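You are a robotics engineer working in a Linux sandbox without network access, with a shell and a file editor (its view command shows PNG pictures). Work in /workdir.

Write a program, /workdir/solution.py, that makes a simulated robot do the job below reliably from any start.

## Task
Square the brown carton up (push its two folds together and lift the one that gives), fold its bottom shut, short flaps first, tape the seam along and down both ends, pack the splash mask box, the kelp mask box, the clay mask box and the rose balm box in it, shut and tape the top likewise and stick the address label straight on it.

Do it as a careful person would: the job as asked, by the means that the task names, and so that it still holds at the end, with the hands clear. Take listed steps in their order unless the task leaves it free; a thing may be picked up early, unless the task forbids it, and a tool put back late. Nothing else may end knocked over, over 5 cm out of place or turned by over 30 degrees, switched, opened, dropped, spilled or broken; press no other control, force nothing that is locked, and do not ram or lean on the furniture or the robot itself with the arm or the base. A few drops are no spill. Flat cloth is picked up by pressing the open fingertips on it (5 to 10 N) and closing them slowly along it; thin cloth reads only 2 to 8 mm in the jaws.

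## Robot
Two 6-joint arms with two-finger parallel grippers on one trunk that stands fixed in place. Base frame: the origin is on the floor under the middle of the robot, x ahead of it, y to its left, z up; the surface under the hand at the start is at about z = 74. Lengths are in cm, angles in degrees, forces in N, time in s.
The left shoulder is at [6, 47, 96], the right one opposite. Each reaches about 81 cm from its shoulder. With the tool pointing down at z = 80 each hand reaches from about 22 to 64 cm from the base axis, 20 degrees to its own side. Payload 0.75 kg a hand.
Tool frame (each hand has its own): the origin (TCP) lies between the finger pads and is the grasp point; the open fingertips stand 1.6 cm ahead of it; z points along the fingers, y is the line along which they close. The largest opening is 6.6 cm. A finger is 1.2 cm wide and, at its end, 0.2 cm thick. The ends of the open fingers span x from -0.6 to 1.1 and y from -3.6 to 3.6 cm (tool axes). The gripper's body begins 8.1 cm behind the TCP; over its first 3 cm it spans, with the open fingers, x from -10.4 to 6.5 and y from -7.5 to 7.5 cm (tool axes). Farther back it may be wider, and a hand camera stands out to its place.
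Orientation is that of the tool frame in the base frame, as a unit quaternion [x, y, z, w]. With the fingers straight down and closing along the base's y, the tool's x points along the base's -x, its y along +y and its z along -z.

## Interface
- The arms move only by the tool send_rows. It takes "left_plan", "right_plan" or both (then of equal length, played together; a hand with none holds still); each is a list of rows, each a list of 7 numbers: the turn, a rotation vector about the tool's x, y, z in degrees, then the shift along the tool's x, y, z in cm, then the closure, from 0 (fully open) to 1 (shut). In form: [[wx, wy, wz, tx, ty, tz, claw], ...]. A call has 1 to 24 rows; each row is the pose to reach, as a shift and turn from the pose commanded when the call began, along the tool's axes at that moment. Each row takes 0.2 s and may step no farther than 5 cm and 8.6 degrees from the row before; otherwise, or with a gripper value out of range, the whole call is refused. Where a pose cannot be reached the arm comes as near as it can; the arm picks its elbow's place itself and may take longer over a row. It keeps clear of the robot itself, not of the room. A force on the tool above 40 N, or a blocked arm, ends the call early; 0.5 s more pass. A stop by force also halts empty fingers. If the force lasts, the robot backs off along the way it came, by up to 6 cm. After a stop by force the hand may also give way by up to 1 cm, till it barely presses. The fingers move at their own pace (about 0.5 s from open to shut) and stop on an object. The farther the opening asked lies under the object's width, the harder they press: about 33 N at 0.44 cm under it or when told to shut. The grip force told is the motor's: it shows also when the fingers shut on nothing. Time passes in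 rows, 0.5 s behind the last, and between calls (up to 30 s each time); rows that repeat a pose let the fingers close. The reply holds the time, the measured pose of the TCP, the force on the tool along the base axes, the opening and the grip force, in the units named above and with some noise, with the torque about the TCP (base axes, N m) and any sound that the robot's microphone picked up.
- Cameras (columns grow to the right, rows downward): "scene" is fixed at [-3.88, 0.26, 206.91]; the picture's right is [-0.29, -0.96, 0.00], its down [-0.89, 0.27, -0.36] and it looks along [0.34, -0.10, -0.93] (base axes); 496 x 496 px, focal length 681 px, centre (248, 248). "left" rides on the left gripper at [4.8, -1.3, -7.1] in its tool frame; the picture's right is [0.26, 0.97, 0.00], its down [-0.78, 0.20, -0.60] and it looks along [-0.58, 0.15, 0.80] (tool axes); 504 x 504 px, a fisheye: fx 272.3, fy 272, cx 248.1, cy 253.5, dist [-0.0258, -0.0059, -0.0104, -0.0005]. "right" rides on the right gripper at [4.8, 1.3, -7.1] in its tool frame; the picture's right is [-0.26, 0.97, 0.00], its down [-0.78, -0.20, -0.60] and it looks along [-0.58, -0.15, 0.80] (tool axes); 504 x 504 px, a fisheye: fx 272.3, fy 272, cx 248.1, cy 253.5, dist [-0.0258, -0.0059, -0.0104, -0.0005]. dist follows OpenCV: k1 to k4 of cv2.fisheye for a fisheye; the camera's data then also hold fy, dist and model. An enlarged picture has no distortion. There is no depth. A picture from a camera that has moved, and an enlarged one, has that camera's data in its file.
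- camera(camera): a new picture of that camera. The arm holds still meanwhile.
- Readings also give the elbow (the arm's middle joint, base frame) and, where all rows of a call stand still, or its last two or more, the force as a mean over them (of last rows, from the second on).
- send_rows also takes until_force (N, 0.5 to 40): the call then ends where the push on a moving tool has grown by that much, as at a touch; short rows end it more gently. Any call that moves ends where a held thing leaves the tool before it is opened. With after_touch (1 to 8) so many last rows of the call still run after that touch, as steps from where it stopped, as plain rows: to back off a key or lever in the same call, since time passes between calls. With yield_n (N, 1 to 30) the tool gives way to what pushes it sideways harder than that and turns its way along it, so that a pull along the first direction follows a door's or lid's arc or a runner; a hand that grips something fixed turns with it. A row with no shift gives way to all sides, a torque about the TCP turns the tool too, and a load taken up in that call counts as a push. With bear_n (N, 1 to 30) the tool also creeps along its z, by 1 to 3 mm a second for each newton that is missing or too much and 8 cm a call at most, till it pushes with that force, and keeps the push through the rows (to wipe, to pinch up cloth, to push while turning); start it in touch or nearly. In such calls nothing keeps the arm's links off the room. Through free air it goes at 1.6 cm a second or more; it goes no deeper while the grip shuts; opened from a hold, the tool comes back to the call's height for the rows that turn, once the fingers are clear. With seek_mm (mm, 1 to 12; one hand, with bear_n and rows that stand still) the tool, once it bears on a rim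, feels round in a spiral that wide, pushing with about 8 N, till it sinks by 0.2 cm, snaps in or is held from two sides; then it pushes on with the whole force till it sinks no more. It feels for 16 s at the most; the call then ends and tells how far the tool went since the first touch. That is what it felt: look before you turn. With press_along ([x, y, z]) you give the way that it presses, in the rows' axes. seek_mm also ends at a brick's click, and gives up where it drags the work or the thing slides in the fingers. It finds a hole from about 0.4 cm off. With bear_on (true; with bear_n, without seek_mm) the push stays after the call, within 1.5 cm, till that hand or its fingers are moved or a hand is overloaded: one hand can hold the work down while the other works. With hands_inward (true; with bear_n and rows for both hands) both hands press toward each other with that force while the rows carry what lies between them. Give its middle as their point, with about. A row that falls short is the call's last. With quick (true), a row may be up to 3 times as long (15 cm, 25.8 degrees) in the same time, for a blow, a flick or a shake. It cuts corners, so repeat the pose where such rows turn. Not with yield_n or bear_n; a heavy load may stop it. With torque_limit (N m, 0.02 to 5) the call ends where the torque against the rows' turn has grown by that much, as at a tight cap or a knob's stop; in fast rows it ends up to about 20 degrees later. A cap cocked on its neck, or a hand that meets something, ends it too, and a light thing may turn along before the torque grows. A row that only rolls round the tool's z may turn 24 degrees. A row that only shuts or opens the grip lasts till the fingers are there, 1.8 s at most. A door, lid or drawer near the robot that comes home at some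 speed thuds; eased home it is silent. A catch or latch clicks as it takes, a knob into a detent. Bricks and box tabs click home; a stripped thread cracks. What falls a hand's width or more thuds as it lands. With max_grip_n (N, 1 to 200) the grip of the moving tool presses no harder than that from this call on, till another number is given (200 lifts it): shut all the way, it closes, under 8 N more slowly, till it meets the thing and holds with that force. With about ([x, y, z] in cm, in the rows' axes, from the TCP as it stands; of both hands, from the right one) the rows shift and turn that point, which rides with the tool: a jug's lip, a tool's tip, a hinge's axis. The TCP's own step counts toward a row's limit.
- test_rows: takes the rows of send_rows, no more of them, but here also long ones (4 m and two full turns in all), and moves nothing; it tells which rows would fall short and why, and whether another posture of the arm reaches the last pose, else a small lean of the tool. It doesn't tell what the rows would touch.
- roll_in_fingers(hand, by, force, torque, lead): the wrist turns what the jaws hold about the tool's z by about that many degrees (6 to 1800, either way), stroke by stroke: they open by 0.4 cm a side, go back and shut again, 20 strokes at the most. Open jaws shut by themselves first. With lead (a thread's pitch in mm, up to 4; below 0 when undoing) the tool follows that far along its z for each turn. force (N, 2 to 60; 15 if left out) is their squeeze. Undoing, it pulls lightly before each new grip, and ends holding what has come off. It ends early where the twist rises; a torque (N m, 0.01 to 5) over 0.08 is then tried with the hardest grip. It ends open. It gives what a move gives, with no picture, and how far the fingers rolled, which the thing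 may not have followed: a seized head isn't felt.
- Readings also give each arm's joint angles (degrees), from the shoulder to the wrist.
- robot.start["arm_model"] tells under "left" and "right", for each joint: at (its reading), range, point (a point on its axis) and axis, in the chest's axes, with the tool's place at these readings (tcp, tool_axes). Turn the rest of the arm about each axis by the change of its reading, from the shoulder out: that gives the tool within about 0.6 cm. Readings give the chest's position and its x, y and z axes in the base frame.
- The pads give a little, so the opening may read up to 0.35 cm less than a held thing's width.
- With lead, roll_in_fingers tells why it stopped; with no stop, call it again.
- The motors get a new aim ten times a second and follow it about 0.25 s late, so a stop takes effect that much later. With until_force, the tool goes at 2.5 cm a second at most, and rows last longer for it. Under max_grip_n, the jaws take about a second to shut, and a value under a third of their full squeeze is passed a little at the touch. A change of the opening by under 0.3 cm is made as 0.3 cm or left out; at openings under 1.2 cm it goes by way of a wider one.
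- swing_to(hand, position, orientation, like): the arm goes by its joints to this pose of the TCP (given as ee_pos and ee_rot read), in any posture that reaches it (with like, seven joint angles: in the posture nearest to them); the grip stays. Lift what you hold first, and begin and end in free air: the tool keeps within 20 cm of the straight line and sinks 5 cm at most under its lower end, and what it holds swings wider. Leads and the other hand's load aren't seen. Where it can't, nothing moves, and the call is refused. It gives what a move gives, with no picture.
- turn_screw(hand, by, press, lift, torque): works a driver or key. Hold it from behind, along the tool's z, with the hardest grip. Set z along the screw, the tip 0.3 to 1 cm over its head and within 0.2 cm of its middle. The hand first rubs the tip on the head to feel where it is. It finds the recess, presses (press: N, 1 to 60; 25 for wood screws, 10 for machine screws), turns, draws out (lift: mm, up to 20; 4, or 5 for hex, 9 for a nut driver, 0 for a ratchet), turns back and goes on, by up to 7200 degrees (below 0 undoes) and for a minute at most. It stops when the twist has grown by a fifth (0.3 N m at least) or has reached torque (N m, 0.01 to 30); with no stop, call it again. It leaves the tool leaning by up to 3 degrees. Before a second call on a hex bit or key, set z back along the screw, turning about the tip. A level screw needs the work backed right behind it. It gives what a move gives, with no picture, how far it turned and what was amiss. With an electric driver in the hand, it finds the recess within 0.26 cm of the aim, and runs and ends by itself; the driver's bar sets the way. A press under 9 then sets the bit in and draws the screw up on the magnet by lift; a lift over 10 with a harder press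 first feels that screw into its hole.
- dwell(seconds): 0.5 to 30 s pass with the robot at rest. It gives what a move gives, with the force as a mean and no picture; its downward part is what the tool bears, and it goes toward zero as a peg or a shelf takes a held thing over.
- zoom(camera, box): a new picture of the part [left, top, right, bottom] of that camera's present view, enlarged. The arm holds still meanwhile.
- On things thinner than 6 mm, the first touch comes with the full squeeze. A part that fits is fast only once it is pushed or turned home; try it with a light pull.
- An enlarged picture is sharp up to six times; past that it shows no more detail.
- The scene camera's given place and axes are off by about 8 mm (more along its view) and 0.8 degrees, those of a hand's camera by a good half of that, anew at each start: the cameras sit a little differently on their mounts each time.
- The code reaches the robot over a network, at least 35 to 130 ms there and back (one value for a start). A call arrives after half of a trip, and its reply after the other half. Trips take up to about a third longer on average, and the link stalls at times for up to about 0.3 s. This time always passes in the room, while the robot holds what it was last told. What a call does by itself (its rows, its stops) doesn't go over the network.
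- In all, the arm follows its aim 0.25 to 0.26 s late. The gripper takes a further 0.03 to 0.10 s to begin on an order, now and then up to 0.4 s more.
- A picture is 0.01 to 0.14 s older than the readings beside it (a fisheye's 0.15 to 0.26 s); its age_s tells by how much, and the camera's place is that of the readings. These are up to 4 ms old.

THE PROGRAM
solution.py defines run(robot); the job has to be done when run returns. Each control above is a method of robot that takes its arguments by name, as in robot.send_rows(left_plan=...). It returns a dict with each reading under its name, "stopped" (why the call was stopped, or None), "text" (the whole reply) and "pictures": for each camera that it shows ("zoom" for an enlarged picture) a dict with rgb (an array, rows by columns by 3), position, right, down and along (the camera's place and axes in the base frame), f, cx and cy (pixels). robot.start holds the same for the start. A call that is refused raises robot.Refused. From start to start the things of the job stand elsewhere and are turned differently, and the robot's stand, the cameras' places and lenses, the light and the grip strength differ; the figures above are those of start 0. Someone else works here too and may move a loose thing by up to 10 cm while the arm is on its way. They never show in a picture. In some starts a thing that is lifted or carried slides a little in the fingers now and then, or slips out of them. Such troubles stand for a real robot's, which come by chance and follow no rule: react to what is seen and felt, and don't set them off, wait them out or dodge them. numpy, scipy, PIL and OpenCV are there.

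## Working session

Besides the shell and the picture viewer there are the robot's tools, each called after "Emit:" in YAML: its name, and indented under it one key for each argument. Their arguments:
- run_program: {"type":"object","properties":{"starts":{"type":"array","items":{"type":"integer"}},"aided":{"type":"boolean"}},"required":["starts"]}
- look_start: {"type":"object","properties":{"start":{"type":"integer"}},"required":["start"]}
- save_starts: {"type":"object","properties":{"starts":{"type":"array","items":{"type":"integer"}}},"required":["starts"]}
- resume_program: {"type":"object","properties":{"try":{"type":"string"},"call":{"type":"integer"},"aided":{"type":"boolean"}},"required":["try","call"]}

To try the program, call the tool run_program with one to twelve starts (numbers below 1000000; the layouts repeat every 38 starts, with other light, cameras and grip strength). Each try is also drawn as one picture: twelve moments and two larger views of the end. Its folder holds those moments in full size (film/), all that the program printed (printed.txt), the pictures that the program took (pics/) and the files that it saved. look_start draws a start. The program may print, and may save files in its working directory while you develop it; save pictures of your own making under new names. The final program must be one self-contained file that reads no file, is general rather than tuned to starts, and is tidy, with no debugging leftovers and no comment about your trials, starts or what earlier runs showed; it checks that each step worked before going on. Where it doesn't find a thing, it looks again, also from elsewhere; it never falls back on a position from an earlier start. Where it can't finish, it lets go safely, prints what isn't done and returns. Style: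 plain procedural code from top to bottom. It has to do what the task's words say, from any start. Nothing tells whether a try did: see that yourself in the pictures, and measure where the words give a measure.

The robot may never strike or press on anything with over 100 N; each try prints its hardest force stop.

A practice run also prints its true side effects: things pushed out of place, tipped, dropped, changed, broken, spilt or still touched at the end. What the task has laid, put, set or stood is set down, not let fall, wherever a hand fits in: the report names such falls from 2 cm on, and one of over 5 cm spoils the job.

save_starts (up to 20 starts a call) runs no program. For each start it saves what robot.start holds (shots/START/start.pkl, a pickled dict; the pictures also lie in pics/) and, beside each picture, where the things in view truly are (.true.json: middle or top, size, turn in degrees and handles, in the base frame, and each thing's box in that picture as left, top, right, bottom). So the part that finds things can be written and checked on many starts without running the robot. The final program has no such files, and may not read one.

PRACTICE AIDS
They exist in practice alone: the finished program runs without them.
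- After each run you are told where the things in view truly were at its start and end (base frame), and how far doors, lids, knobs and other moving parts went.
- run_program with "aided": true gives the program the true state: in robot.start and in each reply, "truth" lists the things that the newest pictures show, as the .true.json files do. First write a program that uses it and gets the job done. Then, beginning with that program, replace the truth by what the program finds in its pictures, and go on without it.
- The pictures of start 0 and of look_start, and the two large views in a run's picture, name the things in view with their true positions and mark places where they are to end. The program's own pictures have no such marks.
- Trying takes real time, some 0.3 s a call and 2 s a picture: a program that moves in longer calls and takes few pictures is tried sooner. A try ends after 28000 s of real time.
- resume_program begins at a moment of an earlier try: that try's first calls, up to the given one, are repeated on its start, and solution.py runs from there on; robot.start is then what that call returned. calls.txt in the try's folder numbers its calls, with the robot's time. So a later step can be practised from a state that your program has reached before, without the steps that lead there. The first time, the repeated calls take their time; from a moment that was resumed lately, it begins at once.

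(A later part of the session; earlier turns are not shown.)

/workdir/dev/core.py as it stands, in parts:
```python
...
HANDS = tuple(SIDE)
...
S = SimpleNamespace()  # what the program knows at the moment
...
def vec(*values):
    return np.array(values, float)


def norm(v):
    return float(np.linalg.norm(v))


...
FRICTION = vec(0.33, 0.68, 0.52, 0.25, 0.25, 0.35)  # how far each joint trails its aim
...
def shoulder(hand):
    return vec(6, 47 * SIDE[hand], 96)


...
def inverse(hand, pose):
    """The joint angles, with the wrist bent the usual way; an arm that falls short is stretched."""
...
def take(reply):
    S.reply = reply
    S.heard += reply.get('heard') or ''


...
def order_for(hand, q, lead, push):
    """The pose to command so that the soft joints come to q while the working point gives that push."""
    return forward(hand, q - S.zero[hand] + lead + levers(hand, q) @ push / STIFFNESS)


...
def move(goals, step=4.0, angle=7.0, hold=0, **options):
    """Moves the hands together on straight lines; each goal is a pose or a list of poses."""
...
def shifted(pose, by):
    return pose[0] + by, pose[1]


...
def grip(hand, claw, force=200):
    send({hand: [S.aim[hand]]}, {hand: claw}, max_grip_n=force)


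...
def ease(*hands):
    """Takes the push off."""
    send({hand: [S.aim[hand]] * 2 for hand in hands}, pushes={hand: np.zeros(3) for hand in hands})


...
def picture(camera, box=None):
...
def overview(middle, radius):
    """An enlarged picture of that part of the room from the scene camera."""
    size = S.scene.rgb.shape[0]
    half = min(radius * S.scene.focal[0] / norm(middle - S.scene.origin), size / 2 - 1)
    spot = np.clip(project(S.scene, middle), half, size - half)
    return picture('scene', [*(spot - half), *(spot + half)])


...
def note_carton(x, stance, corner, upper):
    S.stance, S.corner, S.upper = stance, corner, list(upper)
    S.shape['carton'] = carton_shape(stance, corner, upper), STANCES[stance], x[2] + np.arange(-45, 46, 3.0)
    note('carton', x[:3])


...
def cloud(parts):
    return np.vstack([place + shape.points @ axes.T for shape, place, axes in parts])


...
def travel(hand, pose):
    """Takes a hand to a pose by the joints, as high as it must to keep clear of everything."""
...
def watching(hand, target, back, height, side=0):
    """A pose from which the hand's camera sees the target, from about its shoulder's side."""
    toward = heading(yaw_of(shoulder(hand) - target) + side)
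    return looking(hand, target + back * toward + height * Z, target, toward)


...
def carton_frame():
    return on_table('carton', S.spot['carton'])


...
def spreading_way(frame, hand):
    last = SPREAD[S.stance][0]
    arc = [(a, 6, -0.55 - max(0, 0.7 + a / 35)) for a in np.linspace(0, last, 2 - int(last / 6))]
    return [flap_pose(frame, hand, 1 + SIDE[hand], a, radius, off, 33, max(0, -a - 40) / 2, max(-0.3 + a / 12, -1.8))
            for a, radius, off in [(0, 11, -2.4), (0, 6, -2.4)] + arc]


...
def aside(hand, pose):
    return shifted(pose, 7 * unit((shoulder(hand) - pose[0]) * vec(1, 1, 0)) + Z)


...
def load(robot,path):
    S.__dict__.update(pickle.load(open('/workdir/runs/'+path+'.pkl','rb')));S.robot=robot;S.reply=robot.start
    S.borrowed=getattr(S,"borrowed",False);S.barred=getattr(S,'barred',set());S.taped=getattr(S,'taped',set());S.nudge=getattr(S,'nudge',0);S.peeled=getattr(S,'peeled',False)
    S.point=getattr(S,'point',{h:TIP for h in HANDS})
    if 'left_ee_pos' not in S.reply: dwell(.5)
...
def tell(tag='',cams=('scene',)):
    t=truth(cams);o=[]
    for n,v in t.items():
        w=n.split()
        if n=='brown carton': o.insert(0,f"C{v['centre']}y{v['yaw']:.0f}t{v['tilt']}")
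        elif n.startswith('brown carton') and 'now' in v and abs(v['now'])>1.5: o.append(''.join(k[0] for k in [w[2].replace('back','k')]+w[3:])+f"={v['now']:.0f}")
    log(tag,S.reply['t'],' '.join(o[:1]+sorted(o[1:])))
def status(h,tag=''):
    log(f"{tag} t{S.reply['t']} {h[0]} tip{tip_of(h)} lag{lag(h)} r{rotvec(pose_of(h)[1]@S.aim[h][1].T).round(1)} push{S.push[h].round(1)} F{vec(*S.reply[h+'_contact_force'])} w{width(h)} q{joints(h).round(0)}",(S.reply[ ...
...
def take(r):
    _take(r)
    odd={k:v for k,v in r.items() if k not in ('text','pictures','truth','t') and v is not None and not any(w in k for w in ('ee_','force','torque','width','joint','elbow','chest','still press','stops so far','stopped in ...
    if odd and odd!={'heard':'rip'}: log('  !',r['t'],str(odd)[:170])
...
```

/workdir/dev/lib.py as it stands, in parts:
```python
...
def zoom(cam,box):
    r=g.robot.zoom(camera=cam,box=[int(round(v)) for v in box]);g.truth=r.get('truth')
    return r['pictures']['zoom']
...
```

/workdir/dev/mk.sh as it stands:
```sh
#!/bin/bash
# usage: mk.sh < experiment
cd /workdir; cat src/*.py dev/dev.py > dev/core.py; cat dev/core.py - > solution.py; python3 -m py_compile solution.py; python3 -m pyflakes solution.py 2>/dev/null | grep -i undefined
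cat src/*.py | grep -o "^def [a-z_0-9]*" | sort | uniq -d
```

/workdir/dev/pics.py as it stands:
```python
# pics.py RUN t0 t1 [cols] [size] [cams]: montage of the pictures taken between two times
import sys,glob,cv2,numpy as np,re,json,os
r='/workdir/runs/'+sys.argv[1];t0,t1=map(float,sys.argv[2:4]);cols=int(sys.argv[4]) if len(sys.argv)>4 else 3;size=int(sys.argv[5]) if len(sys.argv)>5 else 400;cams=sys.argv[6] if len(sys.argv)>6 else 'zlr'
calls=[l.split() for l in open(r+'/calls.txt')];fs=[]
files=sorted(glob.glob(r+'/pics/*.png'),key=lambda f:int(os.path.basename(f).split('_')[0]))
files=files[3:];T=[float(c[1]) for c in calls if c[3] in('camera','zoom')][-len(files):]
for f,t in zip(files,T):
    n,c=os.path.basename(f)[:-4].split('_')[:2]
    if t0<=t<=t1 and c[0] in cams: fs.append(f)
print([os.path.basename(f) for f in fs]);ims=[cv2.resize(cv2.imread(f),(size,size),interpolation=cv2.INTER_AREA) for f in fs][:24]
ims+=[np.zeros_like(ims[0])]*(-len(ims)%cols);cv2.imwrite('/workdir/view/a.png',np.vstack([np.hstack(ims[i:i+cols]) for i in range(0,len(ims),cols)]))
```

View /workdir/view/a.png

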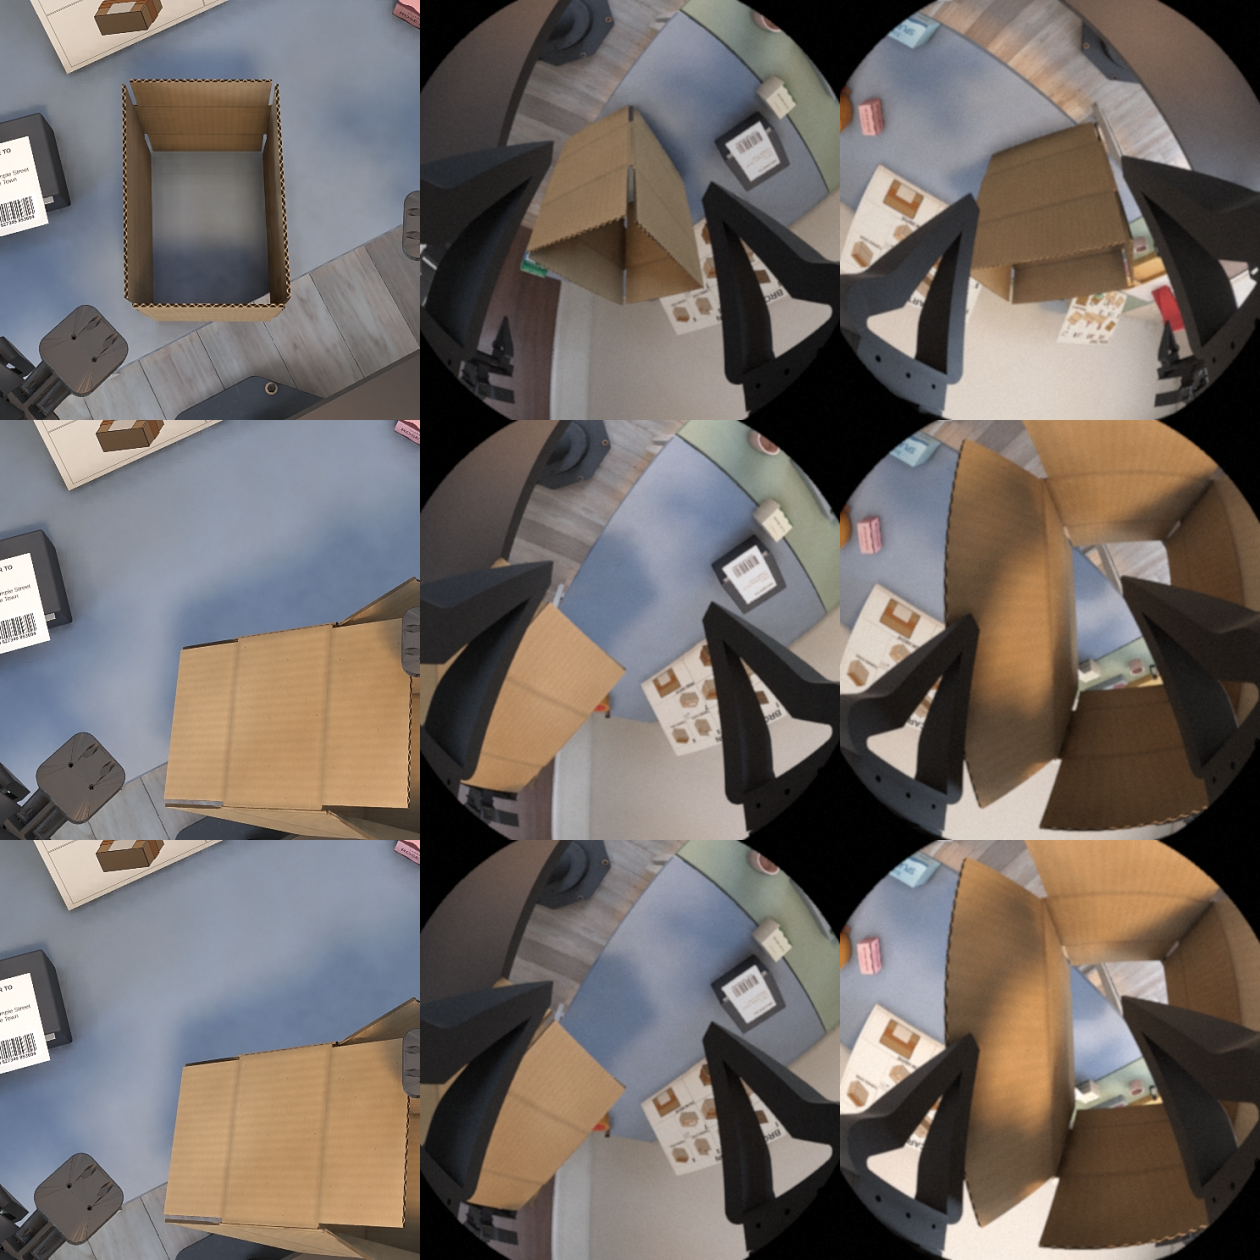

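```bash
cd /workdir; dev/mk.sh <<'E'
def run(robot):
    load(robot,'134_start189/s2')
    note_carton(vec(42.18,-10.14,-24.16),'on its flaps',87.4,(0,1,-1,1))
    ways={h:spreading_way(carton_frame(),h) for h in HANDS}
    P={'left':vec(3.5,7.4,-1.1),'right':vec(-2.4,-5.7,.3)}
    for h in HANDS:
        S.claw[h]=1;S.aim[h]=ways[h][-1];S.push[h]=P[h]
        q=inverse(h,ways[h][-1]);S.lead[h]=np.clip(3*(q-inverse(h,ways[h][-2])),-FRICTION,FRICTION);S.order[h]=order_for(h,q,S.lead[h],P[h])
    def look(tag):
        overview(vec(42,-12,98),22);picture('left');picture('right');status('left',tag);status('right');tell()
    look('bent')
    ease(*HANDS);look('eased')
    n=len(ways['left'][-3:1:-2])
    for k in range(n+2):
        move({h:(w[-3:1:-2]+[w[0],aside(h,w[0])])[k] for h,w in ways.items()},step=2.5)
        look('back %d'%k)
    middle = cloud(S.parts['carton']).mean(0)
    for hand in HANDS:
        travel(hand, watching(hand, middle, min(30, norm((shoulder(hand) - middle)[:2]) - 17), 26));look('travel')
        grip(hand, 0)
E
sed -n '/^def search/,$p' src/c_fit.py; grep -n "find\|confirm" runs/134_start153/log.txt | cut -c1-200
```

```text
def search(model, middle, radius, turns, views, count=6):
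    """The likeliest places within the radius and turns of a model. Its parameters are x and y and then
    those of a turn, which begin with the yaw."""
    turns = np.reshape(turns, (len(turns), -1))
    ticks = np.arange(-radius, radius + 0.1, 0.6)
    grid = np.array([[(x, y, 0)] for x in ticks for y in ticks if np.hypot(x, y) <= radius])
    total, number = np.zeros((2, len(turns), len(grid)))
    for view in views:
        maps, shrink = edge_maps(view, 0.7 * view.focal[0] / norm(vec(*middle[:2], TABLE) - view.origin))
        for k, own in enumerate(turns):
            parts = model(vec(*middle[:2], *own))
            pieces = outline(parts)
            pieces = pieces[facing(view, pieces, parts)]
            pieces = pieces[::1 + len(pieces) // 50]
            points = grid + pieces[:, 0]
            pixels = project(view, points)
            way = project(view, points + pieces[:, 1]) - pixels
            direction = np.round(np.degrees(np.arctan2(way[..., 1], way[..., 0])) / 15).astype(int) % 12
            seen = in_sight(view, points, pixels)
            cell = np.clip(pixels / shrink, 0, vec(*maps.shape[:0:-1]) - 1).astype(int)
            total[k] += (maps[direction, cell[..., 1], cell[..., 0]] * seen).sum(1)
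            number[k] += seen.sum(1)
    score, found = total / (number + 0.3 * number.max() + 1), []
    period = 360 if np.ptp(turns[:, 0]) > 180 else 180
    for _ in range(count):
        k, i = np.unravel_index(score.argmax(), score.shape)
        found.append(vec(*(middle[:2] + grid[i, 0, :2]), *turns[k]))
        alike = (np.abs(wrap(turns[:, 0] - turns[k, 0], period)) < 25) & (turns[:, 1:] == turns[k, 1:]).all(1)
        score[np.ix_(alike, np.linalg.norm(grid[:, 0] - grid[i], axis=1) < 2)] = -1
    return found
1:== 0 find the things 0.0 cpu 0
2:find carton [  47.06  -12.92 -111.33] 0.50 next ['0.39'] cpu 22
3:find feeder None 0.42 next ['0.35'] cpu 27
4:find feeder [ 69.68  20.17 -91.12] 0.45 next ['0.33'] cpu 46
5:find gun [ 54.62 -51.86  19.42] 0.61 next ['0.26'] cpu 54
6:find splash mask box [33.76 20.54 94.75] 0.56 next ['0.48'] cpu 60
7:find kelp mask box [ 70.27 -19.81 174.1 ] 0.47 next ['0.45'] cpu 65
8:find clay mask box [42.95 31.09 -1.76] 0.53 next ['0.16'] cpu 69
9:find rose balm box [53.25 17.81  0.52] 0.69 next ['0.58'] cpu 72
10:confirm 241.1 carton True [  47.42  -13.05 -111.35] d [ 0.36 -0.13 -0.02] 0.54
11:confirm 241.1 feeder True [ 69.52  20.14 -91.38] d [-0.16 -0.04 -0.26] 0.59
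12:confirm 241.1 gun True [ 54.55 -51.85  19.36] d [-0.06  0.01 -0.06] 0.65
13:confirm 241.1 splash True [33.7  20.59 94.78] d [-0.06  0.05  0.02] 0.59
14:find kelp mask box None 0.56 next ['0.41'] cpu 81
15:find kelp mask box [ 66.24 -30.77  86.52   0.56   5.66 -31.09] 0.44 next ['0.43'] cpu 110
19:find carton [  47.43  -13.06 -111.4 ] 0.52 next ['0.39'] cpu 127
20:find feeder None 0.42 next ['0.35'] cpu 131
21:find feeder [ 68.97  20.17 -90.76] 0.57 next ['0.43'] cpu 134
22:find gun [ 54.55 -51.88  19.11] 0.72 next ['0.24'] cpu 140
23:find splash mask box [33.75 20.57 94.92] 0.62 next ['0.43'] cpu 145
24:find kelp mask box [ 70.98 -19.88  -4.46] 0.44 next ['0.43'] cpu 150
25:find clay mask box [43.11 30.99 88.12] 0.60 next ['0.16'] cpu 153
26:find rose balm box [53.21 17.93  0.46] 0.75 next ['0.58'] cpu 156
27:confirm 519.8 carton True [  47.44  -13.03 -111.44] d [ 0.01  0.03 -0.04] 0.55
28:confirm 519.8 feeder True [ 69.6   20.06 -91.15] d [ 0.64 -0.11 -0.39] 0.58
29:confirm 519.8 gun True [ 54.55 -51.88  19.1 ] d [-0.   -0.   -0.01] 0.67
30:confirm 519.8 splash True [33.75 20.57 94.95] d [-0.   -0.    0.03] 0.62
31:find kelp mask box None 0.56 next ['0.47'] cpu 163
32:find kelp mask box [ 67.51 -27.89  83.59   2.72  15.82 -22.13] 0.46 next ['0.43'] cpu 186
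36:find carton [  47.42  -13.1  -111.41] 0.52 next ['0.40'] cpu 201
37:find feeder None 0.42 next ['0.40'] cpu 205
38:find feeder [ 68.96  20.13 -90.74] 0.57 next ['0.43'] cpu 209
39:find gun [ 54.54 -51.91  19.15] 0.72 next ['0.27'] cpu 216
40:find splash mask box [33.73 20.56 94.86] 0.61 next ['0.18'] cpu 221
41:find kelp mask box [ 70.95 -19.93  -5.65] 0.46 next ['0.41'] cpu 225
42:find clay mask box [43.1  30.94 -2.23] 0.65 next [] cpu 228
43:find rose balm box [53.21 17.89  0.37] 0.77 next ['0.58'] cpu 231
44:confirm 791.9 carton True [  47.42  -13.05 -111.44] d [-0.    0.05 -0.03] 0.54
45:confirm 791.9 feeder True [ 69.55  20.05 -91.33] d [ 0.6  -0.08 -0.59] 0.60
46:confirm 791.9 gun True [ 54.53 -51.91  19.12] d [-0.01 -0.   -0.03] 0.68
47:confirm 791.9 splash True [33.72 20.57 94.82] d [-0.01  0.01 -0.03] 0.61
48:find kelp mask box None 0.56 next ['0.46'] cpu 239
49:find kelp mask box [ 69.4  -27.28  88.75   0.29   0.42  20.7 ] 0.47 next ['0.45'] cpu 266
53:find carton [  47.39  -13.07 -111.32] 0.52 next ['0.39'] cpu 284
54:find feeder None 0.42 next ['0.36'] cpu 289
55:find feeder [ 68.97  20.2  -90.62] 0.57 next ['0.44'] cpu 292
56:find gun [ 54.53 -51.86  19.18] 0.73 next ['0.26'] cpu 299
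57:find splash mask box [33.77 20.61 95.08] 0.58 next ['0.16'] cpu 304
58:find kelp mask box [ 70.89 -19.89 173.93] 0.44 next ['0.39'] cpu 308
59:find clay mask box [43.1  30.96 87.75] 0.62 next ['0.16'] cpu 311
60:find rose balm box [53.2  17.93  0.6 ] 0.76 next ['0.51'] cpu 314
61:confirm 1069.7 carton True [  47.44  -13.05 -111.43] d [ 0.04  0.03 -0.11] 0.54
62:confirm 1069.7 feeder True [ 68.83  20.13 -91.28] d [-0.14 -0.08 -0.66] 0.55
63:confirm 1069.7 gun True [ 54.53 -51.86  19.16] d [-0.01 -0.   -0.02] 0.68
64:confirm 1069.7 splash True [33.77 20.6  95.08] d [ 0. -0.  0.] 0.58
65:find kelp mask box None 0.56 next ['0.46'] cpu 321
66:find kelp mask box [ 67.48 -16.85  92.12   1.52  -5.44 -12.17] 0.46 next ['0.45'] cpu 343
```

Emit:
resume_program:
  try: "134_start189"
  call: 485
  aided: true

```text
start 189: the program ran to its end; ended at 717 s after 46 calls; force stops 0; side effects: order carton back top is still touched; order carton front bottom is still touched; picture: runs/135_start189/film.png
truly, at the start (base frame, cm): splash mask box middle [44.4, -3.8, 76.3], turned -16.0 degrees; brown carton inside top [47.3, -26.4, 81.8], turned -76.0 degrees; kelp mask box middle [59.9, -7.4, 75.8], turned -3.0 degrees; clay mask box middle [44.4, 8.8, 76.3], turned -50.0 degrees; rose balm box middle [45.8, 17.8, 75.6], turned -4.0 degrees; address label middle [57.5, 9.6, 81.5], turned -101.0 degrees; brown carton front bottom flap middle [43.0, -27.4, 74.2], turned to 0.0 degrees (shut 90.0, open 0.0); brown carton left bottom flap middle [42.6, -23.9, 74.8], turned to 0.0 degrees (shut 90.0, open 0.0); brown carton back bottom flap middle [46.6, -42.0, 75.1], turned to 0.0 degrees (shut 90.0, open 0.0); label feeder middle [60.0, 9.1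, 77.7], turned -101.0 degrees; brown carton left wall middle [51.3, -21.8, 74.8], turned to 2.0 degrees (shut 90.0, open 0.0); brown carton back wall middle [55.7, -39.8, 75.1], turned to 178.0 degrees (shut 90.0, open 0.0); small pink bowl middle [43.2, 31.7, 75.8], turned -90.0 degrees; brown carton left top flap middle [60.1, -19.7, 74.8], turned to 0.0 degrees (shut 90.0, open 0.0); brown carton front top flap middle [61.3, -23.0, 74.2], turned to 0.0 degrees (shut 90.0, open 0.0); brown carton back top flap middle [64.8, -37.6, 75.1], turned to 0.0 degrees (shut 90.0, open 0.0)
truly, at the end (base frame, cm): brown carton middle [30.8, -20.6, 98.5], turned 49.0 degrees; splash mask box middle [34.0, -54.1, 76.3], turned -91.0 degrees; brown carton inside top [22.8, -19.7, 102.7], turned 49.0 degrees; kelp mask box middle [37.5, -72.4, 75.8], turned -1.0 degrees; clay mask box middle [55.4, 21.0, 76.3], turned 178.0 degrees; rose balm box middle [56.6, -50.8, 75.6], turned -149.0 degrees; address label middle [57.5, 9.6, 81.5], turned -101.0 degrees; brown carton front bottom flap middle [29.0, -27.4, 104.4], turned to -23.6 degrees (shut 90.0, open 0.0); brown carton right bottom flap middle [26.2, -16.7, 113.3], turned to 0.0 degrees (shut 90.0, open 0.0); brown carton left bottom flap middle [16.2, -28.3, 96.9], turned to -1.4 degrees (shut 90.0, open 0.0); brown carton back bottom flap middle [13.4, -17.6, 106.0], turned to -24.0 degrees (shut 90.0, open 0.0); brown carton right top flap middle [32.4, -4.9, 101.2], turned to 0.1 degrees (shut 90.0, open 0.0); brown carton right wall middle [29.3, -10.8, 107.3], turned to 92.2 degrees (shut 90.0, open 0.0); brown carton left wall middle [19.4, -22.4, 90.9], turned to 92.2 degrees (shut 90.0, open 0.0); brown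 carton back wall middle [17.8, -12.5, 99.7], turned to 87.8 degrees (shut 90.0, open 0.0); brown carton front top flap middle [34.0, -14.5, 92.2], turned to 0.9 degrees (shut 90.0, open 0.0)
truly, parts that move: brown carton front bottom flap turns from 90 (shut) to 0 (open) degrees: 0 at the start, -38.8 to 0.4 on the way, -23.6 at the end; brown carton left bottom flap turns from 90 (shut) to 0 (open) degrees: 0 at the start, -1.4 to 0 on the way, -1.4 at the end; brown carton back bottom flap turns from 90 (shut) to 0 (open) degrees: 0 at the start, -46.6 to 0.2 on the way, -24 at the end; brown carton left wall turns from 90 (shut) to 0 (open) degrees: 2 at the start, 2 to 135 on the way, 92.2 at the end; brown carton back wall turns from 90 (shut) to 0 (open) degrees: 178 at the start, 45 to 178 on the way, 87.8 at the end; brown carton left top flap turns from 90 (shut) to 0 (open) degrees: 0 at the start, 0 to 0 on the way, 0 at the end; brown carton front top flap turns from 90 (shut) to 0 (open) degrees: 0 at the start, 0 to 1.4 on the way, 0.9 at the end; brown carton back top flap turns from 90 (shut) to 0 (open) degrees: 0 at the start, 0 to 1.4 on the way, 0.1 at the end
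```

```bash
cd /workdir; cut -c1-230 runs/135_start189/log.txt; python3 dev/pics.py 135_start189 600 800 5 330 zoom,right
```

```text
bent t697.7 l tip[49.41  0.28 98.12] lag[-1.06 -1.06 -0.47] r[ 0.6 -0.9  0.6] push[ 3.5  7.4 -1.1] F[-1.6 -6.4  1.9] w0.0 q[ 52.  39.  50. -18.  62.  33.] 
 t697.7 r tip[ 36.04 -19.61  97.73] lag[-0.03  0.1  -0.08] r[-0.2 -0.3  0.1] push[-2.4 -5.7  0.3] F[5.5 6.8 0.1] w0.0 q[29. 23. 78. 26. 99. 53.] 
 697.7 C[38.5, -16.9, 87.1]y-38t90 fbf=-39 kbf=-47 kw=84 lw=96 rw=96
eased t699.3 l tip[48.34 -0.87 98.29] lag[ 0.01  0.09 -0.64] r[-0.6 -0.4 -0.4] push[0. 0. 0.] F[-0.8 -1.4  0.6] w0.0 q[ 53.  39.  50. -17.  62.  33.] 
 t699.3 r tip[ 36.06 -19.56  97.85] lag[-0.06  0.06 -0.2 ] r[ 0.2 -0.3 -0.2] push[0. 0. 0.] F[2.1 1.3 2.3] w0.0 q[29. 23. 78. 26. 99. 53.] 
 699.3 C[38.4, -17.0, 87.1]y-38t90 fbf=-37 kbf=-36 kw=85 lw=95 rw=95
back 0 t700.7 l tip[47.89 -1.85 98.73] lag[ 0.03  0.12 -0.49] r[-0.4 -0.2 -0.2] push[0. 0. 0.] F[-2.5  3.4 -1. ] w0.0 q[ 55.  41.  46. -17.  65.  34.] 
 t700.7 r tip[ 36.54 -18.6   98.44] lag[-0.1   0.05 -0.2 ] r[-0.   0.2 -0.5] push[0. 0. 0.] F[-2.  -2.6  1.4] w0.0 q[ 30.  25.  74.  27. 101.  55.] 
 700.7 C[38.3, -16.8, 87.2]y-37t90 fbf=-26 kbf=-25 kw=88 lw=92 rw=92
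back 1 t702.1 l tip[47.34 -3.22 99.06] lag[-0.04  0.29 -0.4 ] r[-0.2 -0.8 -0.5] push[0. 0. 0.] F[ 0.8 -0.7  1.1] w0.0 q[ 56.  41.  45. -19.  63.  35.] 
 t702.1 r tip[ 36.93 -17.2   98.71] lag[ 0.12 -0.15 -0.04] r[-0.4  0.5  0.2] push[0. 0. 0.] F[-3.9 -1.8 -2. ] w0.0 q[ 31.  27.  69.  27. 103.  57.] 
 702.1 C[38.5, -15.7, 87.3]y-36t90 fbf=-24 kbf=-24 kw=90 lw=90 rw=90
back 2 t703.5 l tip[45.68 -4.2  98.93] lag[ 0.13  0.26 -0.15] r[-0.1 -0.1 -0.5] push[0. 0. 0.] F[-0.8  0.6 -0.9] w0.0 q[ 58.  41.  45. -19.  64.  37.] 
 t703.5 r tip[ 38.37 -16.33  98.76] lag[ 0.17 -0.02  0.02] r[-0.4  0.4  0. ] push[0. 0. 0.] F[-3.  -2.2 -1.8] w0.0 q[ 31.  31.  62.  28. 106.  58.] 
 703.5 C[40.0, -14.8, 87.4]y-36t91 fbf=-24 kbf=-24 kw=90 lw=90 rw=90
back 3 t705.2 l tip[ 44.59  -5.48 103.64] lag[ 0.01 -0.    0.07] r[ 0.1 -0.2 -0.2] push[0. 0. 0.] F[ 1.  -2.5  0.3] w0.0 q[ 59.  37.  46. -21.  61.  38.] 
 t705.2 r tip[ 39.8  -14.81 103.66] lag[-0.03  0.02  0.05] r[-0.4  0.7 -0.2] push[0. 0. 0.] F[-3.6 -2.9 -1.5] w0.0 q[ 31.  37.  44.  31. 116.  66.] 
 705.2 C[41.4, -13.3, 92.3]y-37t90 fbf=-24 kbf=-24 kw=90 lw=90 rw=90
back 4 t707.0 l tip[ 40.38   0.29 104.99] lag[ 0.1  -0.11 -0.29] r[-0.1 -0.7 -0.2] push[0. 0. 0.] F[ 1.8 -3.   0.9] w0.0 q[ 60.  19.  74. -24.  52.  43.] 
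 t707.0 r tip[ 34.82 -19.3  104.69] lag[-0.23 -0.21  0.01] r[-0.2  0.2 -0.5] push[0. 0. 0.] F[ 3.9  2.3 -0.1] w0.0 q[ 30.  19.  70.  28. 108.  59.] 
 707.0 C[36.4, -17.8, 93.3]y-37t90 fbf=-24 kbf=-24 kw=90 lw=90 rw=90
travel t709.8 l tip[ 29.49  10.12 106.09] lag[ 0.2  -0.32 -0.43] r[-0.4 -0.6 -0.3] push[0. 0. 0.] F[ 0.8 -2.8  1.7] w0.0 q[ 58.   6.  80.  -0.  81. -15.] 
 t709.8 r tip[ 34.74 -19.35 104.66] lag[-0.14 -0.16  0.05] r[-0.3  0.4 -0.5] push[0. 0. 0.] F[ 3.3  3.1 -0.9] w0.0 q[ 30.  19.  71.  28. 108.  59.] 
 709.8 C[36.4, -17.9, 93.3]y-37t91 fbf=-24 kbf=-24 kw=88 lw=92 rw=92
travel t714.9 l tip[ 29.43  10.22 106.06] lag[ 0.27 -0.41 -0.4 ] r[-0.5 -0.4 -0.5] push[0. 0. 0.] F[ 1.2 -2.8  0.3] w6.61 q[ 58.   6.  80.  -0.  81. -15.] 
 t714.9 r tip[ 25.65 -26.99 106.  ] lag[ 0.13 -0.02 -0.35] r[ 0.1 -0.5 -0.3] push[0. 0. 0.] F[1.  1.9 1.2] w0.0 q[ 46. -23. 111.  -0.  80. -14.] 
 714.9 C[28.9, -19.4, 98.1]y46t86 fbf=-24 kbf=-24 kw=92 lw=88 rw=88
['539_zoom.png', '541_right.png', '544_zoom.png', '546_right.png', '549_zoom.png', '551_right.png', '554_zoom.png', '556_right.png', '559_zoom.png', '561_right.png', '564_zoom.png', '566_right.png', '569_zoom.png', '571_right.png', '575_zoom.png', '577_right.png']
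```

View /workdir/view/a.png

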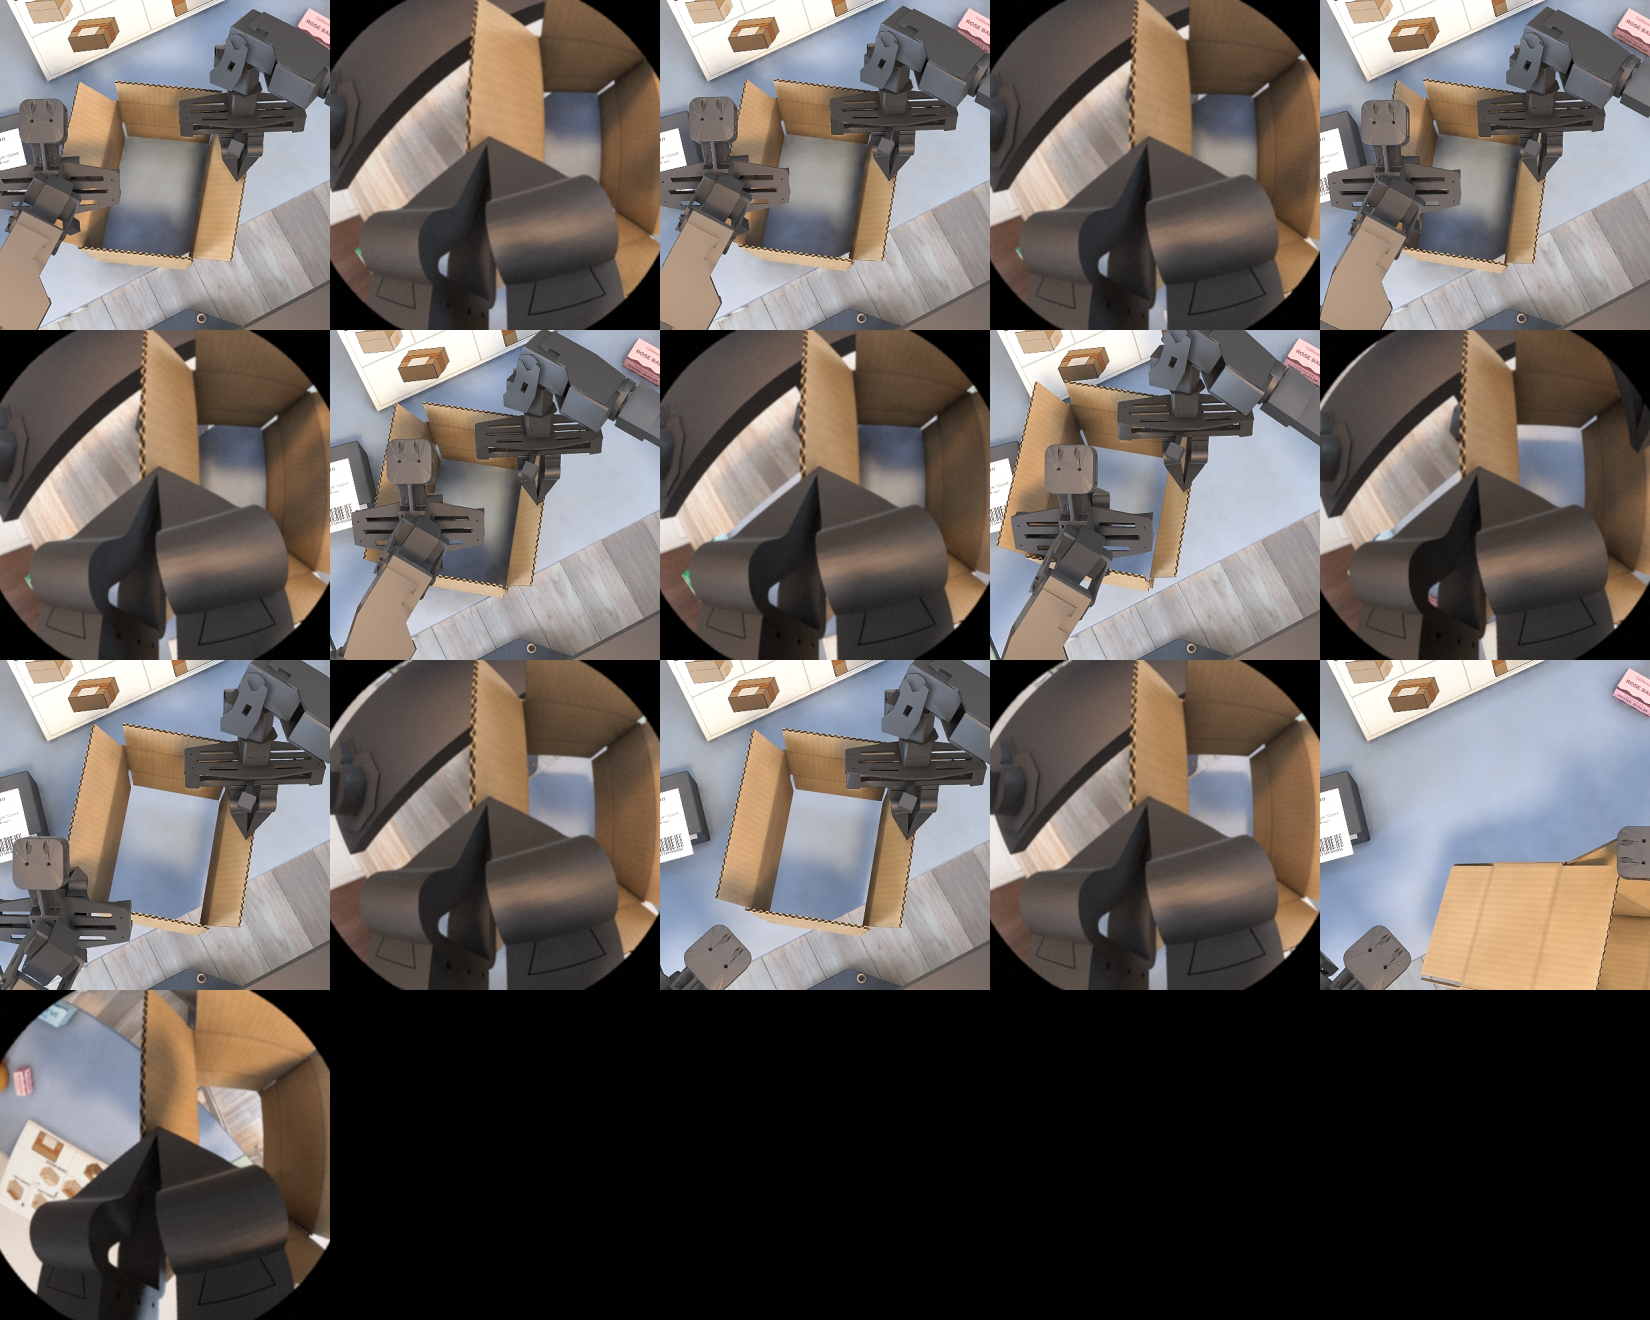

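```bash
cd /workdir; cat > /tmp/pre189.py <<'E'
def setup(robot):
    load(robot,'134_start189/s2')
    note_carton(vec(42.18,-10.14,-24.16),'on its flaps',87.4,(0,1,-1,1))
    ways={h:spreading_way(carton_frame(),h) for h in HANDS}
    P={'left':vec(3.5,7.4,-1.1),'right':vec(-2.4,-5.7,.3)}
    for h in HANDS:
        S.claw[h]=1;S.aim[h]=ways[h][-1];S.push[h]=P[h]
        q=inverse(h,ways[h][-1]);S.lead[h]=np.clip(3*(q-inverse(h,ways[h][-2])),-FRICTION,FRICTION);S.order[h]=order_for(h,q,S.lead[h],P[h])
    return ways
def look(tag):
    picture('right');status('left',tag);status('right');tell()
E
(cat /tmp/pre189.py; cat <<'E'
def run(robot):
    ways=setup(robot)
    take(S.robot.zoom(camera='right',box=[160,130,330,300]))
    ease(*HANDS)
    for k in range(4):
        move({h:shifted(S.aim[h],1.5*Z) for h in HANDS},step=1);look('up %d'%k)
        take(S.robot.zoom(camera='right',box=[160,130,330,300]))
E
) | dev/mk.sh
```

```text
(no output)
```

Emit:
resume_program:
  try: "134_start189"
  call: 485
  aided: true

```text
start 189: the program crashed; ended at 698 s after 1 calls; force stops 0; side effects: order carton back bottom is still touched; order carton front bottom is still touched; picture: runs/136_start189/film.png
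truly, at the start (base frame, cm): splash mask box middle [44.4, -3.8, 76.3], turned -16.0 degrees; brown carton inside top [47.3, -26.4, 81.8], turned -76.0 degrees; kelp mask box middle [59.9, -7.4, 75.8], turned -3.0 degrees; clay mask box middle [44.4, 8.8, 76.3], turned -50.0 degrees; rose balm box middle [45.8, 17.8, 75.6], turned -4.0 degrees; address label middle [57.5, 9.6, 81.5], turned -101.0 degrees; brown carton front bottom flap middle [43.0, -27.4, 74.2], turned to 0.0 degrees (shut 90.0, open 0.0); brown carton left bottom flap middle [42.6, -23.9, 74.8], turned to 0.0 degrees (shut 90.0, open 0.0); brown carton back bottom flap middle [46.6, -42.0, 75.1], turned to 0.0 degrees (shut 90.0, open 0.0); label feeder middle [60.0, 9.1, 77.7], turned -101.0 degrees; brown carton left wall middle [51.3, -21.8, 74.8], turned to 2.0 degrees (shut 90.0, open 0.0); brown carton back wall middle [55.7, -39.8, 75.1], turned to 178.0 degrees (shut 90.0, open 0.0); small pink bowl middle [43.2, 31.7, 75.8], turned -90.0 degrees; brown carton left top flap middle [60.1, -19.7, 74.8], turned to 0.0 degrees (shut 90.0, open 0.0); brown carton front top flap middle [61.3, -23.0, 74.2], turned to 0.0 degrees (shut 90.0, open 0.0); brown carton back top flap middle [64.8, -37.6, 75.1], turned to 0.0 degrees (shut 90.0, open 0.0)
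truly, at the end (base frame, cm): brown carton middle [38.5, -16.9, 87.1], turned -38.0 degrees; splash mask box middle [34.0, -54.1, 76.3], turned -91.0 degrees; brown carton inside top [43.2, -10.9, 92.1], turned -38.0 degrees; kelp mask box middle [37.5, -72.4, 75.8], turned -1.0 degrees; clay mask box middle [55.4, 21.0, 76.3], turned 178.0 degrees; rose balm box middle [56.6, -50.8, 75.6], turned -149.0 degrees; address label middle [57.5, 9.6, 81.5], turned -101.0 degrees; brown carton front bottom flap middle [37.0, -18.8, 95.7], turned to -38.8 degrees (shut 90.0, open 0.0); brown carton back bottom flap middle [48.4, -1.7, 95.3], turned to -46.6 degrees (shut 90.0, open 0.0); brown carton back wall middle [46.7, -3.9, 87.1], turned to 84.4 degrees (shut 90.0, open 0.0); brown carton right bottom flap middle [51.5, -17.3, 96.1], turned to 0.0 degrees (shut 90.0, open 0.0); brown carton left bottom flap middle [33.7, -3.5, 96.1], turned to -1.4 degrees (shut 90.0, open 0.0); brown carton right wall middle [51.5, -17.3, 87.1], turned to 95.6 degrees (shut 90.0, open 0.0); brown carton left wall middle [33.8, -3.6, 87.1], turned to 95.6 degrees (shut 90.0, open 0.0); brown carton front top flap middle [38.5, -16.9, 77.8], turned to 0.6 degrees (shut 90.0, open 0.0); brown carton back top flap middle [46.7, -4.0, 77.8], turned to 0.5 degrees (shut 90.0, open 0.0)
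truly, parts that move: brown carton front bottom flap turns from 90 (shut) to 0 (open) degrees: 0 at the start, -38.8 to 0 on the way, -38.8 at the end; brown carton left bottom flap turns from 90 (shut) to 0 (open) degrees: 0 at the start, -1.4 to 0 on the way, -1.4 at the end; brown carton back bottom flap turns from 90 (shut) to 0 (open) degrees: 0 at the start, -46.6 to 0 on the way, -46.6 at the end; brown carton left wall turns from 90 (shut) to 0 (open) degrees: 2 at the start, 2 to 95.7 on the way, 95.6 at the end; brown carton back wall turns from 90 (shut) to 0 (open) degrees: 178 at the start, 84.3 to 178 on the way, 84.4 at the end; brown carton left top flap turns from 90 (shut) to 0 (open) degrees: 0 at the start, 0 to 0 on the way, 0 at the end; brown carton front top flap turns from 90 (shut) to 0 (open) degrees: 0 at the start, 0 to 0.6 on the way, 0.6 at the end; brown carton back top flap turns from 90 (shut) to 0 (open) degrees: 0 at the start, 0 to 0.5 on the way, 0.5 at the end
Traceback (most recent call last):
  File "solution.py", line 2647, in run
    take(S.robot.zoom(camera='right',box=[160,130,330,300]))
    ~~~~^^^^^^^^^^^^^^^^^^^^^^^^^^^^^^^^^^^^^^^^^^^^^^^^^^^^
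  File "solution.py", line 2607, in take
    if odd and odd!={'heard':'rip'}: log('  !',r['t'],str(odd)[:170])
                                               ~^^^^^
KeyError: 't'
```

```bash
cd /workdir; cut -c1-230 runs/136_start189/log.txt; python3 dev/pics.py 136_start189 600 800 5 330 zoom
```

```text
[]cut: runs/136_start189/log.txt: No such file or directory
Traceback (most recent call last):
  File "/workdir/dev/pics.py", line 11, in <module>
    ims+=[np.zeros_like(ims[0])]*(-len(ims)%cols);cv2.imwrite('/workdir/view/a.png',np.vstack([np.hstack(ims[i:i+cols]) for i in range(0,len(ims),cols)]))
                        ~~~^^^
IndexError: list index out of range
```

View /workdir/view/a.png

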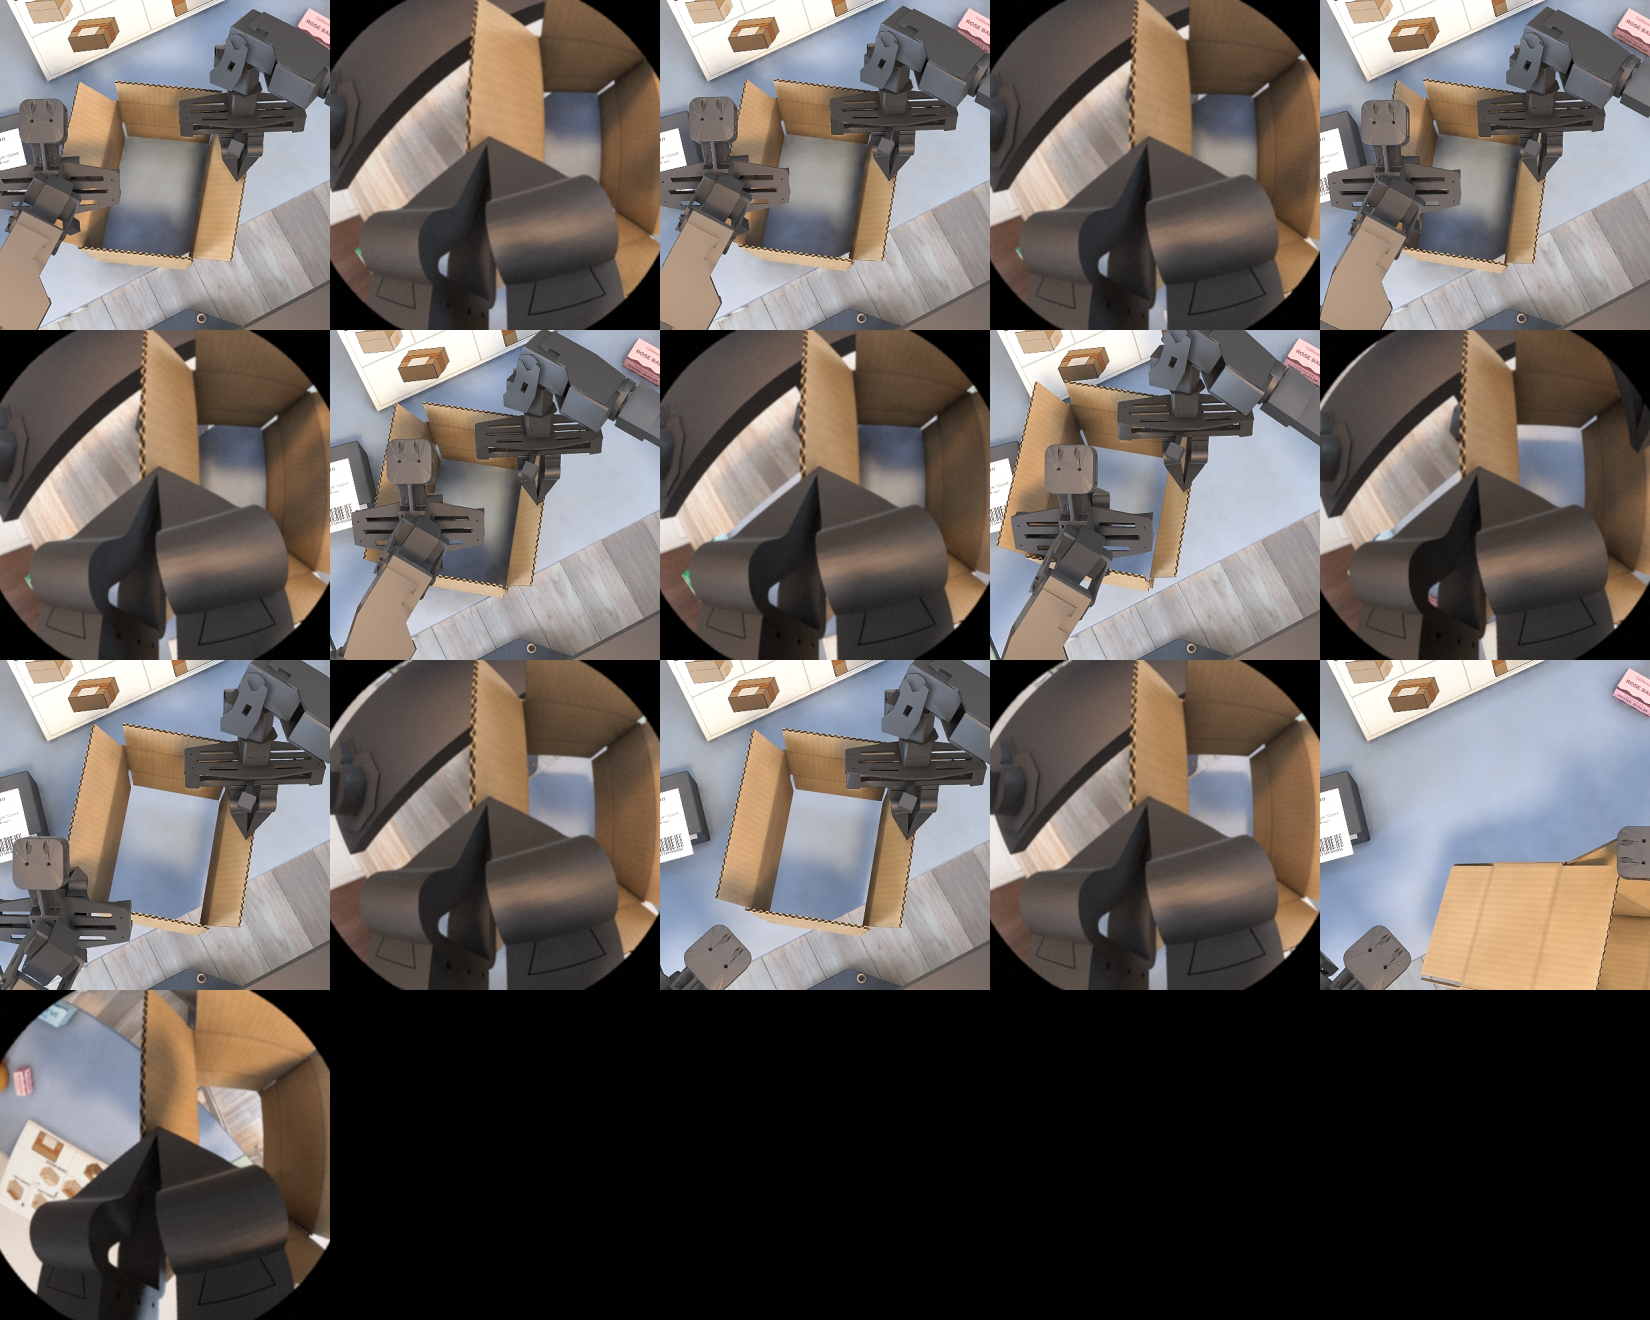

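```bash
cd /workdir; (cat /tmp/pre189.py; cat <<'E'
def run(robot):
    ways=setup(robot)
    S.robot.zoom(camera='right',box=[160,130,330,300])
    ease(*HANDS)
    for k in range(4):
        move({h:shifted(S.aim[h],1.5*Z) for h in HANDS},step=1);look('up %d'%k)
        S.robot.zoom(camera='right',box=[160,130,330,300])
E
) | dev/mk.sh
```

```text
(no output)
```

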